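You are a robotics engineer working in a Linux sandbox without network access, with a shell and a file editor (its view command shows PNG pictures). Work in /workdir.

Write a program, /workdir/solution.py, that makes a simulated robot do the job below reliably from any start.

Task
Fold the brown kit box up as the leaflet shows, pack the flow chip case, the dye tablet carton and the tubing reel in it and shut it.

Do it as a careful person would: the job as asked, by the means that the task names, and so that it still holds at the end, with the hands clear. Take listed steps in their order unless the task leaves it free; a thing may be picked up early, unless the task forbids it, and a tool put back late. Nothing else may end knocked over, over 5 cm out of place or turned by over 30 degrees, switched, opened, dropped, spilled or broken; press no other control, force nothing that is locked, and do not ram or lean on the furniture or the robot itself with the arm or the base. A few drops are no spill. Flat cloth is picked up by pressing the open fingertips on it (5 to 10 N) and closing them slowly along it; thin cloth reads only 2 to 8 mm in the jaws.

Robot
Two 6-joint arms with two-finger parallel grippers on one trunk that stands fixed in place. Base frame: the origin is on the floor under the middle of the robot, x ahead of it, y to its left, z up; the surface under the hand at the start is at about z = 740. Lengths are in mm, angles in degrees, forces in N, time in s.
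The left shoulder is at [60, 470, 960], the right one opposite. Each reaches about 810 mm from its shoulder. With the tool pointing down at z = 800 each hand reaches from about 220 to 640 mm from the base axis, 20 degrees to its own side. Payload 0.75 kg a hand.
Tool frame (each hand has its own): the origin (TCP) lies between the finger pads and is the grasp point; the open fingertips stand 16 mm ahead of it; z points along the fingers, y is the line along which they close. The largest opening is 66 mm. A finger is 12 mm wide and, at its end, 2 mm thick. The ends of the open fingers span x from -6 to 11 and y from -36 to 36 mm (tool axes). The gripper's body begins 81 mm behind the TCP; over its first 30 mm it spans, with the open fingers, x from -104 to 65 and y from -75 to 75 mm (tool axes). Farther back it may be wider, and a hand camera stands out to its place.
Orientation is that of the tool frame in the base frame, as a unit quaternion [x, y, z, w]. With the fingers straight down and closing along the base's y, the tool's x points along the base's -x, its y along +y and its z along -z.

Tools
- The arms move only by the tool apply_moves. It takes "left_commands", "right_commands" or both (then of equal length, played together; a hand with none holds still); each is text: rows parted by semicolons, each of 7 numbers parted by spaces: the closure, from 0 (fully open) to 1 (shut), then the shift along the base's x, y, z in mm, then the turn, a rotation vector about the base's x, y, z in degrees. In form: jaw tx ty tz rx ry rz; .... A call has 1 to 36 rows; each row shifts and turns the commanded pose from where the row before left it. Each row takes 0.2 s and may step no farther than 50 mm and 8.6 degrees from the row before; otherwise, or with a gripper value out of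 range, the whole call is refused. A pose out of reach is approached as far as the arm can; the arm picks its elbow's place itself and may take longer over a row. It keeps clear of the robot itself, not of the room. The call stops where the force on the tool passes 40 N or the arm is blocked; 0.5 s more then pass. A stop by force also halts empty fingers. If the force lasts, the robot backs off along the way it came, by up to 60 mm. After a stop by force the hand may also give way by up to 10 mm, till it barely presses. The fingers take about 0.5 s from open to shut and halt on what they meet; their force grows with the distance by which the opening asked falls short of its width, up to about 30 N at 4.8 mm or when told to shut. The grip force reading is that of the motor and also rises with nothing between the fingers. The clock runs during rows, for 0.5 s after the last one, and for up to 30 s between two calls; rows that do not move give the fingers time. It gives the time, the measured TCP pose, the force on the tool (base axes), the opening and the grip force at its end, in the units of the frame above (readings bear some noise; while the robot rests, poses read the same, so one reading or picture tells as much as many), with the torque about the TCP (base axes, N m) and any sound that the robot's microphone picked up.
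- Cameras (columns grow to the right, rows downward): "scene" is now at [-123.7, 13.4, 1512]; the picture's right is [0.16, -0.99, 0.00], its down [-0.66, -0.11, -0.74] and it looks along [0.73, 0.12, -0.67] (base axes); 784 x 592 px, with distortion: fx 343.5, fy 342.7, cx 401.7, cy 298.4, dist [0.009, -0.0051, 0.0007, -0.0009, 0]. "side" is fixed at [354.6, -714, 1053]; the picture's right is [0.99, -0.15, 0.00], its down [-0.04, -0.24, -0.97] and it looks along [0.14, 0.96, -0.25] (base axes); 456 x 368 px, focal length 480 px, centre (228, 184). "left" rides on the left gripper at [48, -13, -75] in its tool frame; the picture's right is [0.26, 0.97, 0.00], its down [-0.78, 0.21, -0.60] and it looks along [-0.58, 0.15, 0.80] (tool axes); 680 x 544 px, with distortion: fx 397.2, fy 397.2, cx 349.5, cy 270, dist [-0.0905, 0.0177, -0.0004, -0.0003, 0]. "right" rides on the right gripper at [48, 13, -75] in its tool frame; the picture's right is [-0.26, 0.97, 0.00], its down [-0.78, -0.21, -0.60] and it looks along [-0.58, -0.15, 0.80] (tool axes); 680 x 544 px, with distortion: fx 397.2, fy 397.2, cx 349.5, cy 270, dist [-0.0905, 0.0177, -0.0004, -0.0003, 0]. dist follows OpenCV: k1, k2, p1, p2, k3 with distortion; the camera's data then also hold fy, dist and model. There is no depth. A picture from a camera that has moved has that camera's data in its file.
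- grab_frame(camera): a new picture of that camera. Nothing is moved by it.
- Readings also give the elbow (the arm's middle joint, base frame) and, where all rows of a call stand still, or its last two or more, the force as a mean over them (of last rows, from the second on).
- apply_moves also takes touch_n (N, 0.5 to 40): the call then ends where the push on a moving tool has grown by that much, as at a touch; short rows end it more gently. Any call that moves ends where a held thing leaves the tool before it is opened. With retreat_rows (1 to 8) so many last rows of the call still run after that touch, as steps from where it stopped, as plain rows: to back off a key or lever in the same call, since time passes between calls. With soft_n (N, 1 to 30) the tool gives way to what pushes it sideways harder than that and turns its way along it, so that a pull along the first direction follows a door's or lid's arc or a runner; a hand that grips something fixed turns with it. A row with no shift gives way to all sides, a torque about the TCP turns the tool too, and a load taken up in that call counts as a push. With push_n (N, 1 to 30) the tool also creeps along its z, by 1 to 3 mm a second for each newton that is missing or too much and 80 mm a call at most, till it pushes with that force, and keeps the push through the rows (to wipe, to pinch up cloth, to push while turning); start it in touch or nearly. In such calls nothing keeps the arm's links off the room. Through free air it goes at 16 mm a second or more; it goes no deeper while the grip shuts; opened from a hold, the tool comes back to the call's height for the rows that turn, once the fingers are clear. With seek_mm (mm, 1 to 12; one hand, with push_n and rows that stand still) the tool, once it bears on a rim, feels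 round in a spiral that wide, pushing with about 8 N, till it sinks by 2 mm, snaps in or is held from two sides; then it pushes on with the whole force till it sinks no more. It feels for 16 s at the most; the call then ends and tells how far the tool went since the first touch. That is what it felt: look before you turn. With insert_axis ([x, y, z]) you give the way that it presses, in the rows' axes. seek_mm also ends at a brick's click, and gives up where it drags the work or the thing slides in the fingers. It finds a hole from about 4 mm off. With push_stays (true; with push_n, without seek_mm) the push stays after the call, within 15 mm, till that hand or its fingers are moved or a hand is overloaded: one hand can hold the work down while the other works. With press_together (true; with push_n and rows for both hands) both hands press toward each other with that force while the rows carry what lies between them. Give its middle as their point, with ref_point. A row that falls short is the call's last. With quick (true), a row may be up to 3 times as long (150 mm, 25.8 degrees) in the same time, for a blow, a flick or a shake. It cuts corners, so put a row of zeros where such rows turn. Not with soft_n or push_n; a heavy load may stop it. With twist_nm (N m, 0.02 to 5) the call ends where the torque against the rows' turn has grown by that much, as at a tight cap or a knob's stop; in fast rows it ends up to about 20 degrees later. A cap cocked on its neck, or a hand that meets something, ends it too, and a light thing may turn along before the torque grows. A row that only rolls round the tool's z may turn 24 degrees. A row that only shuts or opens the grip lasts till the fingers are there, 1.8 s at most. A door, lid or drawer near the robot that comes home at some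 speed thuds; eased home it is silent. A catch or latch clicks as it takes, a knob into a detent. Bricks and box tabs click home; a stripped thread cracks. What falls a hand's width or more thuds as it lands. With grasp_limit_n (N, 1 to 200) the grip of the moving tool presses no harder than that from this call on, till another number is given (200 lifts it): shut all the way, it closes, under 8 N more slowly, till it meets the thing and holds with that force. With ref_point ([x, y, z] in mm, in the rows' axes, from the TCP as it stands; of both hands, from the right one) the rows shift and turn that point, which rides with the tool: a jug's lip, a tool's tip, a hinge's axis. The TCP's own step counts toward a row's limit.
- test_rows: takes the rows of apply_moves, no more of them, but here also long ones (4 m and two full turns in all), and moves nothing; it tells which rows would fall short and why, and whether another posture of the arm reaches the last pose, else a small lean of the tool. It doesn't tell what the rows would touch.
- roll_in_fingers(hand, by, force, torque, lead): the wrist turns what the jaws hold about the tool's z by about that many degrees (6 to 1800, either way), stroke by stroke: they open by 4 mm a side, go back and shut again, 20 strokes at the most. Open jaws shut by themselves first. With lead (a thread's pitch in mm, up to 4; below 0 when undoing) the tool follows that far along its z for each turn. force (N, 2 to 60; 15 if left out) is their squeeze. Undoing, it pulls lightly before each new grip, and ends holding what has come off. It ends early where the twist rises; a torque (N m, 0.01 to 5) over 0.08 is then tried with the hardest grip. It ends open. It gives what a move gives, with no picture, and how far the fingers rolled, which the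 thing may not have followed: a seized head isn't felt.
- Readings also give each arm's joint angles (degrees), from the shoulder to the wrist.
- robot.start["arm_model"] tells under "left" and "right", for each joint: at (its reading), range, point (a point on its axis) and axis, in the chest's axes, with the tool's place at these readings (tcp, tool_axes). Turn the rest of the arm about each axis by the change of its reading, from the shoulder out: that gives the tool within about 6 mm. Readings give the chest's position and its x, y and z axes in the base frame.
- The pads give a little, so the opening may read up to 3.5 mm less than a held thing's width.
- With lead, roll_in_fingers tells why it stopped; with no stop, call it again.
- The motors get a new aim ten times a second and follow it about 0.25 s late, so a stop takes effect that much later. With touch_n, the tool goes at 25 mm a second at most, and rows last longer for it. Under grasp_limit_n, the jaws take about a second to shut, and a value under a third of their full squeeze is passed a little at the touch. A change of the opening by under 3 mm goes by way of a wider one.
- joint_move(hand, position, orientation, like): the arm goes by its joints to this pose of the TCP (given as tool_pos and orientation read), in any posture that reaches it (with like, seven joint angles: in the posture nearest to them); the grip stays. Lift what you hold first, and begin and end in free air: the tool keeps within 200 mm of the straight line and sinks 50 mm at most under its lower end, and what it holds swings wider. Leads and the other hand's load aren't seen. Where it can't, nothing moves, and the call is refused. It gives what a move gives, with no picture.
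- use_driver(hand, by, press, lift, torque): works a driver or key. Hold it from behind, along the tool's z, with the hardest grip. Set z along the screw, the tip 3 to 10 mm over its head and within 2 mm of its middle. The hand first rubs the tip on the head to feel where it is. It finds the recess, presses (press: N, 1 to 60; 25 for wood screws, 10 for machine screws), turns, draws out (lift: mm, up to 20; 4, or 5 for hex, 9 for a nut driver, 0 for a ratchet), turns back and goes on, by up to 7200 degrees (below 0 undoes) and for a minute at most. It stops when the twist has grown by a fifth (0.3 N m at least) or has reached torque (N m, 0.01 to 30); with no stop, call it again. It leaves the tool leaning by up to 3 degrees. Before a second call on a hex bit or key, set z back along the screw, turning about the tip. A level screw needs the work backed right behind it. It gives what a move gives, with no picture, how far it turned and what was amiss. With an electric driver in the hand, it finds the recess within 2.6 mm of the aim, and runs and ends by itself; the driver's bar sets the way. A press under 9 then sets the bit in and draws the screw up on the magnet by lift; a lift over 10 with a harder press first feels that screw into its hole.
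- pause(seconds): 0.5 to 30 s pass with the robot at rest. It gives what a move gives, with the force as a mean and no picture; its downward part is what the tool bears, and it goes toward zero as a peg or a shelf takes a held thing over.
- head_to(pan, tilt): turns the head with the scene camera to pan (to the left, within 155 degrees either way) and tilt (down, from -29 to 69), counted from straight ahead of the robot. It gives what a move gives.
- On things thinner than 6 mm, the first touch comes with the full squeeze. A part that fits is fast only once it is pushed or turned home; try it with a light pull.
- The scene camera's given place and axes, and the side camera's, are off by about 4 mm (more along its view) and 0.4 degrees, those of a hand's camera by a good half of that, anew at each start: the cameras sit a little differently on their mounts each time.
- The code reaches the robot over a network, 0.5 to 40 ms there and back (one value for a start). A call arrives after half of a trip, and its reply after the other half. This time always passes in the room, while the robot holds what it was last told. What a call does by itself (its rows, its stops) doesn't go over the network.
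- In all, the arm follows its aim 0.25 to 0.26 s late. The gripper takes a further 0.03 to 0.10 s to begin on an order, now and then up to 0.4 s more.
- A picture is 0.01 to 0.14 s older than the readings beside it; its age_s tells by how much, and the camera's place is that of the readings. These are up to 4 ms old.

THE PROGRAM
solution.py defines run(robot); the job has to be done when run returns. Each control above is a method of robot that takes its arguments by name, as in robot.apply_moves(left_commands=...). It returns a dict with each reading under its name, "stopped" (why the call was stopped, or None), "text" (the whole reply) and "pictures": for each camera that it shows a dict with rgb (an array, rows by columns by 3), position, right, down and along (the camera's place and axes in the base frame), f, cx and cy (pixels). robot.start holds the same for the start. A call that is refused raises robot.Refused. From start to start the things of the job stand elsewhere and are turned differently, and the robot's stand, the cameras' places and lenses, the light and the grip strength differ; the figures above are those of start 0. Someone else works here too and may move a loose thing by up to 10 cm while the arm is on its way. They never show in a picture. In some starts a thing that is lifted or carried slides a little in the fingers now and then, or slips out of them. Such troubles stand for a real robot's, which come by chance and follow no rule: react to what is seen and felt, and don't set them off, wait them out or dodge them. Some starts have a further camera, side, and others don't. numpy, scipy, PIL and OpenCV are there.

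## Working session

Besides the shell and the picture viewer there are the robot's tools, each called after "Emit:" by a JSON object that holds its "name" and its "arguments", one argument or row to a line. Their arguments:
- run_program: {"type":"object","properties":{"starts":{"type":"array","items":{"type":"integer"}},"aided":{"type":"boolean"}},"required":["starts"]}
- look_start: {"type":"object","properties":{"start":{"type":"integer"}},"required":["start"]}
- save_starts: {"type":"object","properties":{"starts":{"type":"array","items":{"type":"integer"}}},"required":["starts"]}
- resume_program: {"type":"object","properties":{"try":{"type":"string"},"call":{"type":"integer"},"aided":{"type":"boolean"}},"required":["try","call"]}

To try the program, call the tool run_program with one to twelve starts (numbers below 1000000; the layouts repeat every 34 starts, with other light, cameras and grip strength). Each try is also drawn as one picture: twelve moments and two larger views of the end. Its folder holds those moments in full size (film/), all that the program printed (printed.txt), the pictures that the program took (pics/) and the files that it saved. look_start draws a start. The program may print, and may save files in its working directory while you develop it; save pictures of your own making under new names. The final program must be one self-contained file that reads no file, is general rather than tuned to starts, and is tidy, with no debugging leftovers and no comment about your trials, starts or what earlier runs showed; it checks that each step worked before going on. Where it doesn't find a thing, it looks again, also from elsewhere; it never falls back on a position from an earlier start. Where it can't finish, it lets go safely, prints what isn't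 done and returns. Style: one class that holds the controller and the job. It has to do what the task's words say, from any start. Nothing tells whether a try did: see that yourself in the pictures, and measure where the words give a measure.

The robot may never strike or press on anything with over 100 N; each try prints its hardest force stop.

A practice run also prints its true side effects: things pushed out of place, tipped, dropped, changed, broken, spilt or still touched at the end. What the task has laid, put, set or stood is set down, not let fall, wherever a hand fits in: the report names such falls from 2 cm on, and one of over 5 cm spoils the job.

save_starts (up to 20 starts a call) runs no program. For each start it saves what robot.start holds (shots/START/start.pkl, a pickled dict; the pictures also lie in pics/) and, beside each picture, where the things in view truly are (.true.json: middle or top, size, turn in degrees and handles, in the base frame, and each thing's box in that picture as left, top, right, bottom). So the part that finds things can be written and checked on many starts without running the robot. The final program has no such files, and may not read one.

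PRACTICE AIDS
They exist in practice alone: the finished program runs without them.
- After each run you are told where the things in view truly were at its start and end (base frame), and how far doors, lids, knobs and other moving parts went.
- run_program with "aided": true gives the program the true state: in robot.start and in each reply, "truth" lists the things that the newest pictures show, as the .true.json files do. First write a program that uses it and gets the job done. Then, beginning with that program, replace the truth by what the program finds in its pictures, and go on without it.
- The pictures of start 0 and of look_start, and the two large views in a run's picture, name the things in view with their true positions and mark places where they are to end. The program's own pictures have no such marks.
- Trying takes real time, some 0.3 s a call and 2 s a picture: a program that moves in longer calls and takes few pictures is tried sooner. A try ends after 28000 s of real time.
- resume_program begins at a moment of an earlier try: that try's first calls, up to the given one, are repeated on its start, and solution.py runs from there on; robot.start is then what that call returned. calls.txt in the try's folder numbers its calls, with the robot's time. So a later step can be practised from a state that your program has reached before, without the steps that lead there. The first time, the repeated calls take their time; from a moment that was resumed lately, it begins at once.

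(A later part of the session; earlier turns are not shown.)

```bash
cd /workdir && cat dev/vis.py dev/plan.py
```

```text
    # ------------------------------------------------------------------ cameras

    def look(self, name):
        """A new picture, with its camera's calibrated pose as T."""
        cam = dict(self.robot.grab_frame(camera=name)["pictures"][name], name=name)
        U, _, V = np.linalg.svd(np.column_stack([cam["right"], cam["down"], cam["along"]]))
        cam["given"] = pose(U @ V, cam["position"])
        cam.setdefault("fy", cam["f"])
        cam["dist"] = np.asarray(cam.get("dist", np.zeros(5)), float)
        if name in HANDS:
            cam["angles"] = self.read_angles(name)
            cam["given"] = inverse(self.read_pose(name)) @ cam["given"]
        cam["T"] = self.camera_pose(cam, self.offset, self.stand, self.mount)
        return self.prepare(cam)

    def prepare(self, cam):
        """Add the mask of what is not the black robot, the colours with the table's as 1, and their warmth."""
        smooth = cv2.GaussianBlur(cam["rgb"].astype(np.float32), (0, 0), 0.8) + 1
        light = smooth.max(-1)
        if cam["name"] not in self.grey:
            seen = self.sample(smooth, project(cam, TOP_VIEW[40:140, 60:-60])).reshape(-1, 3)
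            seen = seen[seen.max(1) > 0.6 * np.percentile(seen[seen.any(1)], 90)]
            seen = seen[np.argsort(seen[:, 0] / seen[:, 2])]
            self.grey[cam["name"]] = np.median(seen[:len(seen) // 3], 0)
        cam["colour"] = smooth / self.grey[cam["name"]]
        red, _, blue = cam["colour"].transpose(2, 0, 1)
        cam["warmth"], cam["brown"] = red - blue, (red - blue) / (red + blue)
        bright = (light > 0.55 * self.grey[cam["name"]].max()).astype(np.uint8)
        bright = cv2.morphologyEx(bright, cv2.MORPH_CLOSE, np.ones((9, 9)))
        cam["free"] = cv2.erode(bright, np.ones((7, 7)), borderValue=0)
        return cam

    @staticmethod
    def camera_pose(cam, offset, stand, mount):
        name = cam["name"]
        carrier = stand[name] @ arm_frames(name, cam["angles"] + offset[name])[-1] if name in HANDS else np.eye(4)
        return nudged(carrier @ cam["given"], mount.get(name, np.zeros(6)))

    @staticmethod
    def sample(image, pixels):
        pixels = pixels.astype(np.float32)
        return cv2.remap(image, pixels[..., 0], pixels[..., 1], cv2.INTER_LINEAR, borderValue=0)

    def find_blank(self, cam):
        """Look for the flat blank all over the table."""
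        pixels = project(cam, TOP_VIEW)
        likeness = np.where(self.sample(cam["brown"], pixels) > 0.17, 1, -1) * self.sample(cam["free"], pixels)
        self.box, cover = best_place(likeness, OUTLINE, range(0, 360, 2))
        return cover > 0.4

    def find_room(self, cam):
        """Find the table's outline and the leaflet that stands on it."""
        pixels = project(cam, TOP_VIEW)
        brown, light, free = (self.sample(image, pixels) for image in (cam["brown"], cam["colour"][..., 1], cam["free"]))
        blank = within(footprint(self.box), TOP_VIEW.reshape(-1, 3)).reshape(brown.shape)
        bare = (np.abs(cv2.blur(brown, (3, 3))) < 0.025) & (np.abs(light - 1) < 0.25)
        parts = cv2.connectedComponents(cv2.morphologyEx(np.uint8(bare), cv2.MORPH_OPEN, np.ones((7, 7))))[1]
        top = np.isin(parts, parts[(blank > -60) & (parts > 0)])
        hull = cv2.convexHull(np.argwhere(top))[:, 0]
        self.table = TOP_VIEW[hull[:, 0], hull[:, 1]]
        paper = cv2.fillConvexPoly(np.zeros(top.shape), hull[:, ::-1], 1) * (brown > 0.03) * (blank < -10)
        foot = np.array([(0, -0.5), (0, 0.5), (8 * CELL, 0.5), (8 * CELL, -0.5)]) * [1, LEAFLET_WIDTH]
        T, cover = best_place(paper * np.roll(bare, 8, 0) - bare, foot, range(-50, 51, 2))
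        board = shell((0, -LEAFLET_WIDTH / 2 - 15, 0), (1, LEAFLET_WIDTH / 2 + 15, LEAFLET_HEIGHT), 20)
        board = board[board[:, 0] == 0]
        self.leaflet = carry(T, board + LEAFLET_LEAN * board[:, 2:] * EX) if cover > 0.12 else NOWHERE
        return T, cover

    def find_thing(self, cam, name):
        """The frame of a thing's middle, from the outline that its colour and its white label fill; None if it is not seen."""
        hue, saturation, value = cv2.split(cv2.cvtColor(cam["colour"], cv2.COLOR_RGB2HSV))
        size, corners = SIZES[name], corners_of(name)
        disc, z = size[0] == size[1], self.box[2, 3] + size[2] / 2
        coloured = (np.abs(wrap(hue - HUES[name])) < (8 if disc else 16)) & (saturation > (0.42 if disc else 0.25)) & (value > 0.25)
        _, _, stats, middles = cv2.connectedComponentsWithStats(cv2.morphologyEx(np.uint8(coloured), cv2.MORPH_CLOSE, np.ones((3, 3))))
        best = (0.5, None)
        for k in np.argsort(-stats[1:, 4])[:4] + 1:
            x, y, _ = place = on_level(cam, middles[k], z + 5)[0]
            scale = cam["f"] / np.linalg.norm(place - cam["T"][:3, 3])
            if stats[k, 4] < 120 * scale ** 2 or within(self.table, [place])[0] < -120:
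                continue
            low = np.maximum(middles[k] - 90 * scale, 0).astype(int)
            crop = np.s_[low[1]:int(middles[k, 1] + 90 * scale), low[0]:int(middles[k, 0] + 90 * scale)]
            pale = cam["colour"][crop].min(-1)
            neutral = np.abs(cam["brown"][crop]) < 0.08
            white = neutral & (pale > 1.07 * np.percentile(np.append(pale[neutral & (pale > 0.6)], 1), 45))
            likeness = np.float32(coloured[crop] | white & (not disc))
            likeness = cv2.morphologyEx(likeness, cv2.MORPH_CLOSE, np.ones([2 * int(3 * scale) + 5] * 2))
            likeness = (1.5 * likeness - 0.5 + coloured[crop]) * np.maximum(cam["free"][crop], likeness)

            def cover(at):
                pixels = project(cam, carry(flat(at[0], at[1], z, at[2]), corners[1::2] if disc else corners)) - low
                hull = cv2.convexHull(np.int32(16 * pixels))
                stencil = cv2.fillConvexPoly(np.zeros(likeness.shape, np.uint8), hull, 255, cv2.LINE_AA, 4)
                return (stencil * likeness).sum() / cv2.contourArea(hull)

            starts = itertools.product(x + np.arange(-24, 25, 8), y + np.arange(-24, 25, 8), [0] if disc else range(0, 180, 15))
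            (x, y, yaw), score = climb(cover, max(starts, key=cover), (4, 4, 8 * (not disc)), 5)
            best = max(best, (score, flat(x, y, z, yaw)), key=lambda found: found[0])
        self.score = best[0]
        return best[1]

    def outline_matches(self, cam, box, reach):
        """Points of the flat blank's outline, the card edges found near them and the normals, in pixels."""
        points, outward = [], []
        for a, b in zip(OUTLINE, np.roll(OUTLINE, -1, 0)):
            d = unit(b - a)
            for t in np.arange(3, np.linalg.norm(b - a) - 2.9, 4):
                points.append([*(a + d * t), CARD])
                outward.append([d[1], -d[0], 0])
        points, outward = np.array(points), np.array(outward)
        at = project(cam, carry(box, points))
        tangent = project(cam, carry(box, points + np.cross(EZ, outward))) - at
        normal = tangent[:, ::-1] * [-1, 1] / (np.linalg.norm(tangent, axis=1, keepdims=True) + 1e-9)
        shifts = np.arange(-reach - 2, reach + 2.01, 0.5)
        line = at[:, None] + shifts[:, None] * normal[:, None]
        warmth, free = self.sample(cam["warmth"], line), self.sample(cam["free"], line)
        drop = (warmth[:, :-4] - warmth[:, 4:]) * free[:, 2:-2]
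        k = drop[:, 1:-1].argmax(1) + 1
        a, b, c = (drop[np.arange(len(k)), k + i] for i in (-1, 0, 1))
        shift = shifts[k + 2] + 0.25 * (a - c) / np.minimum(a - 2 * b + c, -1e-6)
        good = (b > 0.075) & (a <= b) & (c <= b) & (a > 0) & (c > 0)
        return points[good], (at + shift[:, None] * normal)[good], normal[good]

    def fit_camera(self, cam, reaches):
        """Move the camera till the blank's outline fits; gives the matches that then agree."""
        for reach in reaches:
            points, found, normal = self.outline_matches(cam, self.box, reach)
            if len(points) < 40:
                return None

            def misses(x):
                return ((project({**cam, "T": nudged(cam["T"], x)}, carry(self.box, points)) - found) * normal).sum(1)

            x = least_squares(lambda x: np.append(misses(x), x * 0.15), np.zeros(6), loss="cauchy",
                              f_scale=reach / 6, max_nfev=20).x
            agree = np.abs(misses(x)) < 0.6
            cam = {**cam, "T": nudged(cam["T"], x)}
        return (points[agree], found[agree], normal[agree]) if agree.mean() > 0.75 and agree.sum() > 70 else None

    def adjust(self, views, errors, box):
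        """Fit the arms' and cameras' errors and the blank's place, counted from box, to the views of the blank."""

        def split(x):
            stand = {h: pose(from_rotvec([*e[3:], 0]), SHOULDER[h] + e[:3]) @ pose(p=-SHOULDER[h])
                     for h, e in zip(HANDS, x[12:22].reshape(2, 5))}
            return (dict(zip(HANDS, x[:12].reshape(2, 6))), stand,
                    dict(zip(HANDS + ("scene",), x[22:40].reshape(3, 6))), nudged(box, [*x[40:43], 0, 0, x[43]]))

        def misses(x):
            offset, stand, mount, blank = split(x)
            parts = [x / ERROR_SPREAD]
            for cam, (points, found, normal) in views:
                T = self.camera_pose(cam, offset, stand, mount)
                parts.append(((project({**cam, "T": T}, carry(blank, points)) - found) * normal).sum(1) / 1.5)
            return np.concatenate(parts)

        fit = least_squares(misses, errors, method="lm", max_nfev=6 * len(errors))
        self.offset, self.stand, self.mount, self.box = split(fit.x)
        for hand in HANDS:
            T = self.tip(hand, self.posture[hand] - self.trim[hand])
            self.aim[hand] = Way(T[:3, 3], T[:3, :3])
        self.residual = 1.5 * np.sqrt(np.mean(fit.fun[len(errors):] ** 2))
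        return fit.x

    def viewpoint(self, hand, target, R, distance):
        """The waypoint from which the hand's camera has the target just beyond the fingertips."""
        eye, gaze = R @ ([48, -13 * SIDE[hand], -75] - TIP), R @ unit([-0.42, 0.11 * SIDE[hand], 0.9])
        return Way(target - distance * gaze - eye, R)

    def next_viewpoint(self, hand, taken, rng):
        """A viewpoint over the blank, within easy reach, that is most unlike the postures taken."""
        best, score = None, -1
        for _ in range(120):
            R = from_rotvec([*rng.uniform(-32, 32, 2), 0]) @ turn(EZ, rng.uniform(-180, 180)) @ DOWN
            target = carry(self.box, [0, rng.uniform(-40, 130), 0])
            view = self.viewpoint(hand, target, R, rng.uniform(230, 320))
            p, q = view.p, self.solve(hand, view)
            body = p - 120 * R[:, 2]
            if (q is None or q[2] < 30 or q[4] < 25 or p[2] < TABLE_Z + 70 or unit(target - p)[2] > -0.72
                    or not 270 < body[0] < self.box[0, 3] + 70 or p[0] < 250 or SIDE[hand] * body[1] < -120):
                continue
            novelty = min([np.linalg.norm((q - t) * [1, 1.5, 1.5, 1, 1, 0.5]) for t in taken] + [-abs(q[5]) + 400])
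            if novelty > score and self.plan({hand: [view]}, 45):
                best, score = view, novelty
        return best

    def calibrate(self):
        """Look at the flat blank from several postures to learn where the fingers truly are."""
        scene = self.look("scene")
        views = [(scene, self.fit_camera(scene, (8, 4, 2)))]
        rng, errors, box = np.random.default_rng(0), 0 * ERROR_SPREAD, self.box
        for hand in HANDS:
            taken = []
            while len(taken) < 12 and sum(cam["name"] == hand for cam, _ in views) < 7:
                self.reach(hand, [self.next_viewpoint(hand, taken, rng)], 50)
                taken.append(self.posture[hand])
                cam = self.look(hand)
                matches = self.fit_camera(cam, (45, 30, 15, 8, 4, 3))
                if matches:
                    views.append((cam, matches))
                    errors = self.adjust(views, errors, box)
            self.move({hand: [self.park_pose(hand)]}, 45)

    # ------------------------------------------------------------------ choosing poses

    def card_points(self, folds):
        """Points, in the box's axes, on the edges of the panels that have these new angles, and on those of all others."""
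        if folds is None:
            return NOWHERE, NOWHERE
        return folded_rims(tuple(self.angles.items()), tuple((name, round(a)) for name, a in folds.items()))

    def room_points(self):
        return np.vstack([PLATE, self.leaflet] + [carry(T, shell(-SIZES[name] / 2, SIZES[name] / 2, 12))
                                                  for name, T in self.things.items() if name not in self.packed])

    def cost(self, hand, path, room, other, limit=np.inf):
        """How near a path comes to the arm's limits, the room, the card and the other hand: 0 is easy, 1 is barely to be done."""
        worst = 0.0
        for local in path[::-1] if len(path) < 5 else path[::-2] + path[:1]:
            way, = placed(self.box, [local])
            q = self.solve(hand, way)
            if q is None or q[4] < 0:
                return np.inf
            touched, others = self.card_points(way.folds)
            worst = max(worst, short([*(JOINT_RANGE[1] - q), *(q - JOINT_RANGE[0]), q[4] - 12], 18)
                        + short((HAND_SHELL @ way.R[2]).min() + way.p[2] - TABLE_Z - 5, 25)
                        + short(clearance(way, room), (12, 30)) + short(np.subtract(clearance(way, other), 12), 35)
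                        + short(np.add(clearance(local, others), (2, 0)), (6, 20))
                        + short(np.add(clearance(local, touched), (7, 0)), (5, 15)))
            if worst > limit:
                break
        return worst

    def choose(self, hands, make, ranges, other=NOWHERE, tries=160, avoid=NOWHERE):
        """The best plan that make gives for values in these ranges (low, liked, high)."""
        low, liked, high = np.array(ranges, float).T
        room, best = np.vstack([self.room_points(), avoid]), Plan(np.inf)
        for k in range(tries):
            hand, flip = hands[k // 2 % len(hands)], (-1) ** k
            x = liked if k < 2 * len(hands) else self.rng.uniform(low, high)
            if k > tries / 2 and best.hand:
                hand, (flip, *x) = best.hand, best.values
                x = np.clip(self.rng.normal(x, (high - low) * (1.1 - k / tries) / 3), low, high)
            path = make(flip, *x)
            cost = 0.2 * np.sum(((x - liked) / (high - low)) ** 2)
            cost += self.cost(hand, path, room, other, best.cost - cost)
            if cost < best.cost:
                best = Plan(cost, hand, path, (flip, *x))
            if best.cost < 0.03 + 0.15 * k / tries:
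                break
        return best

    def pressing(self, panel, us, vs, force, against=np.zeros(3)):
        """A task: press shut fingers on a panel, within these ranges on the blank, till it lies on the table."""
        lifted = [self.angles["back"], self.angles["lid"] + 6] if panel == "lid" else [0, 0]
        stages = [{"tipped": 0, "back": a, "lid": b} for a, b in steps(lifted, [0, 0], 12) if b > 8]

        def make(flip, u, v, lean_x, lean_y, twist):
            way = Way(np.array([u, v, CARD]), leaning(flip, lean_x, lean_y, twist), 0.0)
            way = raised(way, CARD - lowest(way))
            down = [way._replace(p=carry(panel_frame(panel, folds), way.p), folds=folds) for folds in stages]
            return [raised((down + [way])[0], 8), *down, way, way._replace(force=-force * EZ),
                    way._replace(force=against - force * EZ)]
        return make, [us, vs, *LEANS]

    def pinching(self, name, radius, angle, along, aside=0.0):
        """A task: take a wall between the fingers, down to this distance from its crease."""
        H = self.hinge(name)

        def make(flip, place, lean):
            way = jaws(H, radius * spoke(angle) + place * EY + aside * spoke(angle + 90), angle, lean, flip, 0.0,
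                       folds=FRONT_DONE if name == "front" else {name: angle})
            return [drawn(way, (66 - radius) / spoke(lean)[0], 34), drawn(way, 0, 34), way, way]
        return make, [along, (-48, 0, 48)]

    def front_grip(self):
        return self.pinching("front", 12, 90, (-40, 0, 40), 3.4)

    def front_press(self):
        """A task: press both fingertips on top of the front wall, from the front, where the lid does not come."""
        H = self.hinge("top", {"front": 90})

        def make(flip, along, tilt):
            R = facing(-spoke(-tilt), flip * EY)
            point = [CARD / 2, along, 2.5] + TIP_WIDTH / 2 * spoke(90 - tilt)
            way = Way(carry(H, point), H[:3, :3] @ R, 50.0, folds=FRONT_DONE)
            return [raised(drawn(way, 22, 50), 3), raised(way, 3), way, way._replace(force=-12 * EZ)]
        return make, [(-20, 0, 20), (30, 45, 55)]

    def team(self, hands, work, hold):
        """The best plan for one of these hands to do the first task while the other hand does the second."""
        best, apart = Plan(np.inf), {}
        middle = carry(self.box, hold[0](1, *np.array(hold[1])[:, 1])[-1].p)
        for attempt, hand in itertools.product(range(4), hands):
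            if best.cost < 0.15 * attempt:
                break
            if attempt % 2 == 0:
                apart[hand] = shell(*middle + np.outer([-1, 1], [60, 20, 60]) + [0, -SIDE[hand] * (130 - 25 * attempt), 120], 30)
            first = self.choose([hand], *work, apart[hand])
            if first.hand is None:
                continue
            path = first.path
            moved = np.vstack([self.card_points(way.folds)[0] for way in path[::-2]])
            swept = np.vstack([hand_points(way) for way in path[::-2] + [raised(path[0], 40)]])
            second = self.choose([OTHER[hand]], *hold, carry(self.box, swept), 60 * len(hold[1]), carry(self.box, moved[moved[:, 2] > 10]))
            if second.hand:
                apart[hand] = carry(self.box, hand_points(second.path[-1]))
                cost = self.cost(hand, path, self.room_points(), NOWHERE) + second.cost
                best = min(best, first._replace(cost=cost, hold=second.path), key=lambda plan: plan.cost)
        return best

    def glide(self, hand, a, b):
        """Waypoints from a to b with all joints turning evenly."""
        ends = [self.solve(hand, way) for way in (a, b)]
        if ends[0] is None or ends[1] is None:
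            return None
        count = max(np.abs(ends[1] - ends[0]) @ [1, 1, 1, 0.7, 0.7, 0.7] / 9, 1)
        frames = [(t, self.tip(hand, ends[0] + t * (ends[1] - ends[0]))) for t in steps(0, 1, 1 / count)[1:]]
        return [Way(T[:3, 3], T[:3, :3], a.opening + t * (b.opening - a.opening)) for t, T in frames]

    def backed(self, hand, way, up, back):
        """The waypoint raised and drawn back along the fingers, or less of it if the arm does not reach that."""
        toward = unit((SHOULDER[hand] - way.p) * [1, 1, 0])
        for inward in (0, 0.2, 0.5, 1):
            moved = Way(way.p + up * (EZ + inward * toward) - back * way.R[:, 2], way.R, way.opening)
            if self.solve(hand, moved) is not None:
                return moved
        return Way(*way[:3])

    def travel(self, hand, goal, near=1.0, load=0.0):
        """Go through free air to a waypoint, over whatever is in the way. A load in the fingers is this long."""
        goal, start = Way(*goal[:3]), Way(*self.aim[hand][:3])
        other, best, self.trim[hand] = hand_points(self.aim[OTHER[hand]]), (np.inf, None), np.zeros(6)
        around = np.vstack([self.room_points(), carry(self.box, self.card_points({})[1])])
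        for height, back, aside in itertools.product((0, 45, 90, 140, 220, 290), (0, 50), (False, True)):
            stops = [self.backed(hand, w, max(TABLE_Z + height - w.p[2] + back * w.R[2, 2], 0), back) for w in (start, goal)]
            stops[1:1] = [self.park_pose(hand)._replace(opening=goal.opening)] * aside
            legs = [self.glide(hand, a, b) for a, b in zip(stops, stops[1:])]
            if None in legs or best[0] < height / 3000 + aside / 5:
                continue
            out, home = (self.backed(hand, w, 0, back) for w in (start, goal))
            path = [out, stops[0], *sum(legs, []), home, goal]
            path = [a for a, b in zip(path, path[1:]) if np.abs(a.p - b.p).max() + 50 * np.abs(a.R - b.R).max() > 1] + [goal]
            cost = 0.0
            for way in self.rows({hand: path}, 25)[hand]:
                free = np.clip(min(np.linalg.norm(way.p - w.p) for w in (start, goal)) / 80, 0.05, 1)
                under = around[np.linalg.norm((around - way.p)[:, :2], axis=1) < 0.6 * load, 2]
                cost = max(cost, short(np.add(clearance(way, around), 25 * (1 - free)), 25)
                           + short(np.subtract(clearance(way, other), 10), 25)
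                           + short(hand_points(way)[:, 2].min() - TABLE_Z + 20 * (1 - free), 20)
                           + short(way.p[2] - under.max(initial=0) - 4, 12))
            cost += height / 3000 + back / 2000 + aside / 5
            if cost < best[0] and self.plan({hand: path}, 40):
                best = cost, path
        if best[0] > 2.5:
            raise RuntimeError(f"no free way for the {hand} hand")
        self.note("travel", hand, best[0]) if best[0] > .6 else 0
        self.reach(hand, best[1], near)

    def park(self, *hands):
        for hand in hands:
            if np.linalg.norm(self.aim[hand].p - self.park_pose(hand).p) > 5:
                self.travel(hand, self.park_pose(hand), 50)
                self.anchor(hand)

    @contextlib.contextmanager
    def holding(self, hands, work, hold, tipped=False):
        """Take hold of the box and keep it while one of these hands works; gives that hand, its path and its values."""
        held = {"tipped": 1, "lid": self.angles["lid"] / 2} if tipped else {}
        plan = self.arrange(lambda: self.team(hands, work, hold), held)
        holder, before = OTHER[plan.hand], self.box
        self.travel(holder, placed(self.box, plan.hold)[0], 4)
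        self.track(["scene", plan.hand])
        if np.abs(difference(before, self.box)).max() > 6:
            raise RuntimeError("the box has been moved")
        hold = placed(self.box, plan.hold)
        self.move({holder: hold[1:]}, 6)
        self.angles.update(held)
        self.track(["scene", plan.hand], *["lid"] * tipped)
        yield plan.hand, placed(self.box, plan.path), plan.values
        self.move({holder: [way for way in hold[::-1] if not way.force.any()]}, 6)

    def arrange(self, planner, folds=()):
        """What the planner gives for the box with these angles. If it lacks room, the box is first slid to where there is."""
        box, angles, room = self.box, self.angles, KDTree(self.room_points())

        @functools.cache
        def option(x, y, yaw):
            place = flat(*box[:3, 3] + (x, y, 0), heading(box) + yaw)
            if (x or y or yaw) and (room.query(carry(place, self.card_points({})[1]))[0].min() < 16
                                    or within(self.table, carry(place, [(0, -76, 0), (0, 200, 0)])).min() < 75):
                return Plan(np.inf), place
            self.box, self.angles = place, {**angles, **dict(folds)}
            plan = planner()
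            self.box, self.angles = box, angles
            return plan, place

        plan, sizes = option(0, 0, 0)[0], np.array([28, 35, 12])
        if plan.cost > EASY and (angles["front"] < 5 or angles["inner"] > 60):
            shift, _ = climb(lambda x: -max(option(*x)[0].cost, 0.4) - 0.3 * np.linalg.norm(x / sizes), np.zeros(3), sizes, 1)
            self.note('shift', plan.cost, shift, option(*shift)[0].cost)
            if shift.any():
                self.slide_box(option(*shift)[1])
                box, angles = self.box, self.angles
                option.cache_clear()
                plan = option(0, 0, 0)[0]
        self.note('plan', plan.hand, plan.cost, np.round(plan.values) if plan.hand else '')
        if plan.cost > HARDEST:
            raise RuntimeError("the hands have no room")
        return plan
```

```bash
cd /workdir && cat dev/job.py
```

```text
    # ------------------------------------------------------------------ ways to fold

    def hinge(self, name, folds=()):
        return hinge_frame(name, {**self.angles, **dict(folds)})

    def sweeping(self, name, length, angles, depths, preload=0.0, fork=False, **folds):
        """Makes the paths on which the face of one finger takes a panel by its edge and leads it round its crease."""
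        def make(flip, along, tilt, lean, opening=OPENING):
            H, path, face = self.hinge(name), [], 90 - tilt
            for a, depth in np.broadcast(angles, depths):
                out, on = spoke(a), spoke(a + 90)
                point = length * out - CARD / 2 * on + along * EY - depth * spoke(max(a, face))
                force = -preload * out * np.clip((70 - a - tilt) / 20, 0, 1)
                if fork:
                    face, gap = max(face, a), spoke(max(face - a, 0))
                    opening = min((depth * gap[2] + CARD) / gap[0], OPENING)
                else:
                    force = force + min(a / 12, 1) * CREASE / (length - depth * (a > face)) * on
                path.append(jaws(H, point, face, lean, flip, opening, -1, force, {**folds, name: a}))
            return [shifted(path[0], 10 * H[:3, 0])] + path
        return make

    def roles(self):
        """The hands on the side of the front wall and on that of the lid."""
        return HANDS if self.box[1, 1] < 0 else HANDS[::-1]

    def wait(self, seconds):
        self.reply = self.robot.pause(seconds=seconds)

    def let_go(self, hand, opening, back=35):
        way = Way(self.aim[hand].p, self.aim[hand].R, opening)
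        self.move({hand: [way, way._replace(p=way.p - back * way.R[:, 2])]}, 8)

    def ease_back(self, hand, path, name, angle):
        """Follow a panel back as far as it springs: let go at once, it would swing too far and lose its set."""
        self.move({hand: slack([way for way in path[:0:-1] if way.folds[name] >= angle])}, 7)
        self.angles[name] = SET * path[-1].folds[name]

    def scoop(self, hand, path):
        """Feel for the table beside an edge and slide a finger along it to the edge; gives the path set to that height."""
        beside = path[0]
        self.travel(hand, raised(beside, 8), 3)
        self.move({hand: [raised(beside, self.box[2, 3] - 2.5 - lowest(beside))] * 2}, 3)
        rise = self.tip(hand)[2, 3] - 0.3 - beside.p[2]
        path = [way._replace(p=way.p + rise * EZ) for way in path]
        self.move({hand: slack(path[:2])}, 3)
        return path

    def pry(self, hand, values, name, length, push):
        """Lift the edge of a flat panel a little, by friction, so that a gap stays under it. False if it slips off."""
        path = self.scoop(hand, placed(self.box, self.sweeping(name, length, steps(0, 20, 5), -0.7, push)(*values)))
        more = 0.0
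        for way in path[1:]:
            inward = -(self.box @ self.hinge(name))[:3, :3] @ spoke(way.folds[name])
            self.move({hand: [way._replace(force=way.force + more * inward)]}, 3)
            if self.miss(hand) @ inward > 10:
                self.note('slipped', way.folds[name])
                self.move({hand: [raised(self.aim[hand], 10)]}, 8)
                return False
            more = np.clip(more + 0.7 * (push + inward @ self.reply[hand + "_force"]), 0, 3)
        self.wait(3)
        self.move({hand: path[:1:-1] + [raised(path[2], 0), raised(path[0], path[2].p[2] - path[0].p[2])]}, 3)
        self.angles[name] = 6.0
        return True

    def lift(self, hand, values, name, length, peak):
        """Raise a panel that lies flat: pry it up, then take it from beneath."""
        if self.angles[name] < 5 and not any(self.pry(hand, values, name, length, push) for push in (8, 9, 10)):
            raise RuntimeError(f"the {name} panel slips off the finger")
        self.say('pried', hand)
        height, angles = length * spoke(self.angles[name])[2], steps(self.angles[name], peak, 5)
        depths = np.clip(np.maximum(height - 0.7, (angles - 45) / 2), 0, max(height, 13))
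        path = self.scoop(hand, placed(self.box, self.sweeping(name, length, angles, depths, 700 / length)(*values)))
        self.move({hand: path[1:]}, 5)
        return path

    def cock_lid(self, peak):
        """Bend the lid up, so that a press on it tips the rest of the blank off the table."""
        work = (self.sweeping("lid", 187.1, steps(0, peak, 16), -0.7, flap=0),
                [(-48, 0, 48), (10, 20, 30), (-35, 0, 35), (36, 45, 66)])
        hold = self.pressing("back", (-65, 0, 65), (90, 100, 110), 24, 4 * EY)
        with self.holding(self.roles()[1:], work, hold) as (hand, _, values):
            path = self.lift(hand, values, "lid", 187.1, peak)
            self.wait(5)
            self.say('peak', hand)
            self.ease_back(hand, path, "lid", 0.4 * peak)
            self.move({hand: [shifted(self.aim[hand], 20 * self.box[:3, 1])]}, 8)

    def start_side(self, name):
        """Tip the blank by its lid, take the side between the fingers and close them: that bends it up."""
        work = (self.sweeping(name, 51.2, steps(0, 90, 7), 19, 2, True),
                [(-52, -25 * PANELS[name].outward[0], 52), (15, 35, 45), (-50, 0, 50)])
        hold = self.pressing("lid", (-50, 0, 50), (175, 195, 240), 18)
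        with self.holding(self.roles()[:1], work, hold, tipped=True) as (hand, path, _):
            self.travel(hand, raised(path[0], 8), 3)
            self.move({hand: path}, 3)
            self.say('forked', hand)
            self.ease_back(hand, path, name, 30)
            self.let_go(hand, 45)

    def overfold(self, name, length, peak, hold, **folds):
        """Lead a raised panel far beyond upright and keep it there a while, so that it springs back to upright."""
        work = (self.sweeping(name, length, steps(self.angles[name] - 4, peak, 8), 14, 3, **folds),
                [(-25, 0, 25), (0, 12, 30), (-40, 0, 40), (34, 40, 50)])
        with self.holding(HANDS, work, hold, tipped=PANELS[name].parent == "lid") as (hand, path, _):
            self.travel(hand, raised(path[0], 20), 3)
            self.follow(hand, path, 6)
            self.wait(9)
            self.say('peak', hand, hand)
            self.ease_back(hand, path, name, peak / 2)
            self.let_go(hand, path[0].opening + 8)

    def fold_side(self, name, peak):
        hold = self.pressing("base", (-55, 0, 55), (-30, 0, 30), 24, 3 * self.hinge(name)[:3, 0])
        self.overfold(name, 51.2, peak, hold, **{ear + name[-1]: 0 for ear in ("fear", "bear")})

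    def fold_on_lid(self, name, peak):
        self.overfold(name, 43.6, peak, self.pressing("lid", (-40, 0, 40), (150, 195, 240), 20, 2 * self.hinge(name, {"back": 0, "lid": 0})[:3, 0]))

    def fold_ear(self, name, peak):
        """Push an ear round with the shut fingers."""
        side = PANELS[name].parent
        locked = name.startswith("bear")
        H = self.hinge(name, {side: 89 if locked else 85})
        up, first = np.sign(H[2, 1]), self.angles[name] - 12

        def make(flip, radius, lean_x, lean_y, twist):
            R = leaning(flip, lean_x, lean_y, twist)
            corners = finger_corners(Way(np.zeros(3), H[:3, :3].T @ R, 0), (0, 16))
            path = []
            for a in steps(first, peak, 14):
                on = spoke(a + 90)
                point = radius * spoke(a) + up * 9 * EY - (CARD / 2 + (corners @ on).max()) * on
                path.append(Way(carry(H, point), R, 0.0, H[:3, :3] @ on * 1.2 * (a > first + 15), {name: max(a, first + 12)}))
            return path

        work = make, [(36, 42, 46), (-35, 0, 35), (-35, 0, 35), (-90, 0, 90)]
        hold = self.front_grip() if locked else self.pinching(side, 22, 85, (-50, 0, 50))
        with self.holding(HANDS, work, hold) as (hand, path, _):
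            self.travel(hand, raised(path[0], 25), 3)
            self.follow(hand, path, 8)
            self.wait(6)
            self.say('peak', hand)
            back = slack([way for way in path[::-1] if way.folds[name] > 0.45 * peak])
            self.move({hand: back + [raised(back[-1], 30)]}, 10)
            self.angles[name] = SET * peak

    def raise_front(self):
        """Lift the front wall by the inner wall's edge and lead it up against the ears."""
        work = (self.sweeping("front", 106.4, steps(0, 96, 24), (-0.7, 5, 5, 10, 13), inner=0),
                [(-18, 0, 18), (10, 20, 30), (-35, 0, 35), (36, 42, 50)])
        hold = self.pressing("base", (-45, 0, 45), (0, 30, 62), 24, -4 * EY)
        with self.holding(self.roles()[:1], work, hold) as (hand, _, values):
            path = self.lift(hand, values, "front", 106.4, 96)
            self.say('up', hand)
            self.ease_back(hand, path, "front", 45)
            self.let_go(hand, path[0].opening + 8)

    def roll_over(self):
        """Push the inner wall over the ears and wipe it down with one finger, then squeeze it and rock its tabs home."""
        G, clicks = self.hinge("top", {"front": 90}), self.clicks
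        front, rolled = self.angles["front"] - 12, min(self.angles["top"] + self.angles["inner"], 80)
        stages = ([(a, rolled, 18) for a in steps(front, 90, 12)] + [(90, a, 15) for a in steps(rolled, 100, 15)[1:]]
                  + [(90, 112, 15), (90, 122, 20), (90, 131, 27), (90, 141, 33), (90, 149, 40)])

        def roll(flip, along, tilt, lean):
            path = []
            for a, b, radius in stages:
                top = min(0.7 * b, 80)
                folds = {"fear+": 90, "fear-": 90, "front": a, "top": top, "inner": b - top}
                T = inverse(G) @ panel_frame("inner", folds)
                point = carry(T, [along, PANELS["inner"].crease[1] - radius, 0]) - TIP_THICKNESS * EZ * (b < 80)
                point[2] = min(point[2], carry(T, [along, -183, 0])[2] - TIP_THICKNESS) if b < 80 else point[2]
                force = T[:3, 2] * CREASE / radius * min(b / 50, 1) if b < 90 else -EX * CREASE / radius
                path.append(jaws(G, point, -tilt * min((149 - b) / 40, 1), lean, flip, 30, 1, force, folds))
            return path + [jaws(G, [up - 5, point[1], 3.4] - 33 * spoke(face), face, lean, flip, 0.0, folds=FRONT_DONE)
                           for face, up in ((0, 0), (-13, 3), (16, -4))]

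        work, hold = (roll, [(-30, 0, 30), (14, 20, 30), (-30, 0, 30)]), self.pressing("base", (-45, 0, 45), (10, 40, 62), 20)
        with self.holding(self.roles()[:1], work, hold) as (hand, (*path, upright, out, inward), _):
            self.travel(hand, raised(path[0], 30), 3)
            self.follow(hand, path[:-5], 5, 1.0)
            self.say('100', hand, hand)
            self.follow(hand, path[-5:], 4, 1.0)
            self.move({hand: [between(path[-1], upright, t)._replace(opening=0) for t in (0, 0.3, 0.6, 1, 1, 1, 1)]}, grasp_limit_n=10)
            self.say('squeezed', hand, hand)
            for attempt in range(4):
                self.move({hand: [out, out]}, 4, grasp_limit_n=200)
                self.say('out', hand, hand)
                self.move({hand: [inward, inward]}, 4)
                self.say('in', hand, hand)
                if self.clicks > clicks:
                    break
            self.move({hand: [upright]}, 4)
            self.let_go(hand, 60, 50)
            self.angles.update(FRONT_DONE if self.clicks > clicks else {"front": 55, "top": 50, "inner": 50})

    def swinging(self, *poses):
        """A task: lift the lid on the back of one finger, slide in towards its crease and lead the back wall and the lid
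        through these angles, the other finger then being behind the back wall."""
        H, stages, length = self.hinge("back"), [], 143 if self.angles["flap"] > 20 else 187
        now = np.array([self.angles["back"], self.angles["lid"]])
        poses = [now, now + max(75 - now.sum(), 1) / 2, *poses]
        for back, lid in np.vstack([now] + [steps(a, b, 12 if min(a) > 34 else 7)[1:] for a, b in zip(poses, poses[1:])]):
            folds = {"back": back, "lid": lid, **{n: self.angles[n] for n in ("flap", "wing+", "wing-")}}
            end = carry(inverse(H) @ panel_frame("lid", folds), [0, PANELS["lid"].crease[1] + length, 0])
            slope = back + lid
            face = np.interp(slope, (14, 40, 129, 157), (40, 32, 32, 45))
            depth = min(end[2] - 8, np.interp(slope, (10, 45, 75, 175), (25, 50, 84, 96)))
            force = 130 / (length - depth) * spoke(np.interp(slope, (0, 138, 149), (90, 228, 270)))
            stages.append((end - depth * spoke(max(slope, face + 22)) - TIP_THICKNESS * spoke(face + 90), face,
                           np.interp(slope, (75, 105), (0, OPENING)), force, folds))

        def make(flip, along, lean):
            path = [jaws(H, point + along * EY, face, lean, flip, opening, 1, force, folds)
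                    for point, face, opening, force, folds in stages]
            return [Way(path[0].p + 35 * H[:3, 0], *path[0][1:3], folds=path[0].folds)] + path
        return make, [(-25, 0, 25), (-25, 0, 25)]

    def raise_back(self):
        with self.holding(self.roles()[1:], self.swinging((91, 38)), self.front_press()) as (hand, path, _):
            self.travel(hand, path[0], 3)
            self.move({hand: path[:6]}, 8)
            self.move({hand: path[6:]}, 8)
            self.wait(3)
            self.say('peak', hand)
            self.ease_back(hand, path, "back", 38)
            self.let_go(hand, 0, 110)
            self.angles.update(back=38, lid=24)

    def shut(self):
        """One hand spans the lid's crease and lowers the lid, while the other steadies the box and then tucks the flap in."""
        front, hand = self.roles()
        flap, poses = self.angles["flap"], [(91, 38), (91, 47), (90, 59), (89, 67), (89, 79), (89, 85)]
        with self.holding([hand], self.swinging(*poses[:3]), self.front_press()) as (_, path, values):
            ajar, entered, down = placed(self.box, self.swinging(*poses)[0](*values))[-3:]
            self.travel(hand, path[0], 3)
            self.move({hand: path[:-3]}, 8)
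            self.follow(hand, path[-3:], 8)
            self.wait(5)
            self.say('upright', hand)
        R, along = self.aim[front].R, carry(inverse(self.box), self.aim[front].p)[0]

        def tuck(back, lid, angle):
            T = self.box @ panel_frame("flap", {"back": back, "lid": lid, "flap": angle})
            corner = R[:, 0] * np.sign(R[2, 0]) * TIP_WIDTH / 2
            return Way(carry(T, [along, 297, 0]) - corner, R, 50.0, T[:3, 2] * max(angle - flap, 0) / 8)

        bend = [tuck(*poses[-3], a) for a in steps(flap - 10, 102, 12)]
        self.move({front: [drawn(self.aim[front], 25, 50), drawn(bend[0], 40, 50)]})
        self.follow(hand, [ajar, ajar], 5)
        self.say('ajar', hand)
        self.reach(front, bend[:1])
        self.move({front: bend}, 4)
        self.say('bent', front)
        self.move({front: [raised(tuck(*poses[-2], 100), 4)._replace(force=bend[-1].force)], hand: [entered]}, 4)
        self.say('entered', front)
        self.move({front: [drawn(self.aim[front], 25, 50)], hand: [down]}, 4)
        self.say('down', front)
        press = Way(carry(self.box, [along, -45, 57]), R, 50.0)
        self.move({front: [raised(self.aim[front], 30), raised(press, 35), press, press._replace(force=-8 * EZ)]}, 8)
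        self.say('pressed', front)
        self.let_go(hand, OPENING, 50)
        self.wait(15)
        self.move({front: [press, raised(press, 25)]}, 3)
        self.angles.update(back=90, lid=90, flap=88)

    def lead_panel(self, name, radius, ranges, *poses):
        """Take a panel of the lid between the fingers and lead it through these sets of the creases' angles."""
        names = sorted({name, *poses[0]})
        keys = [[self.angles[n] for n in names]] + [[pose.get(n, self.angles[n]) for n in names] for pose in poses]
        legs = [[dict(zip(names, folds)) for folds in steps(a, b, 10)] for a, b in zip(keys, keys[1:])]
        stages = [(self.hinge(name, folds), folds) for leg in legs for folds in leg]

        def make(flip, along, lean):
            path = [jaws(H, radius * spoke(folds[name]) + along * EY, folds[name], lean, flip, 0.0, folds=folds) for H, folds in stages]
            return [drawn(path[0], 0, 50)] + path

        with self.holding(self.roles()[1:], (make, ranges), self.front_grip()) as (hand, path, _):
            self.travel(hand, drawn(path[0], 40, 50), 3)
            self.move({hand: path[:2] + path[1:2]}, 10)
            self.move({hand: path[1:-len(legs[-1])]}, 8)
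            self.wait(3)
            self.say('peak', hand)
            self.move({hand: path[-len(legs[-1]):]}, 8)
            self.let_go(hand, 50, 40)
            self.angles.update(poses[-1])
```

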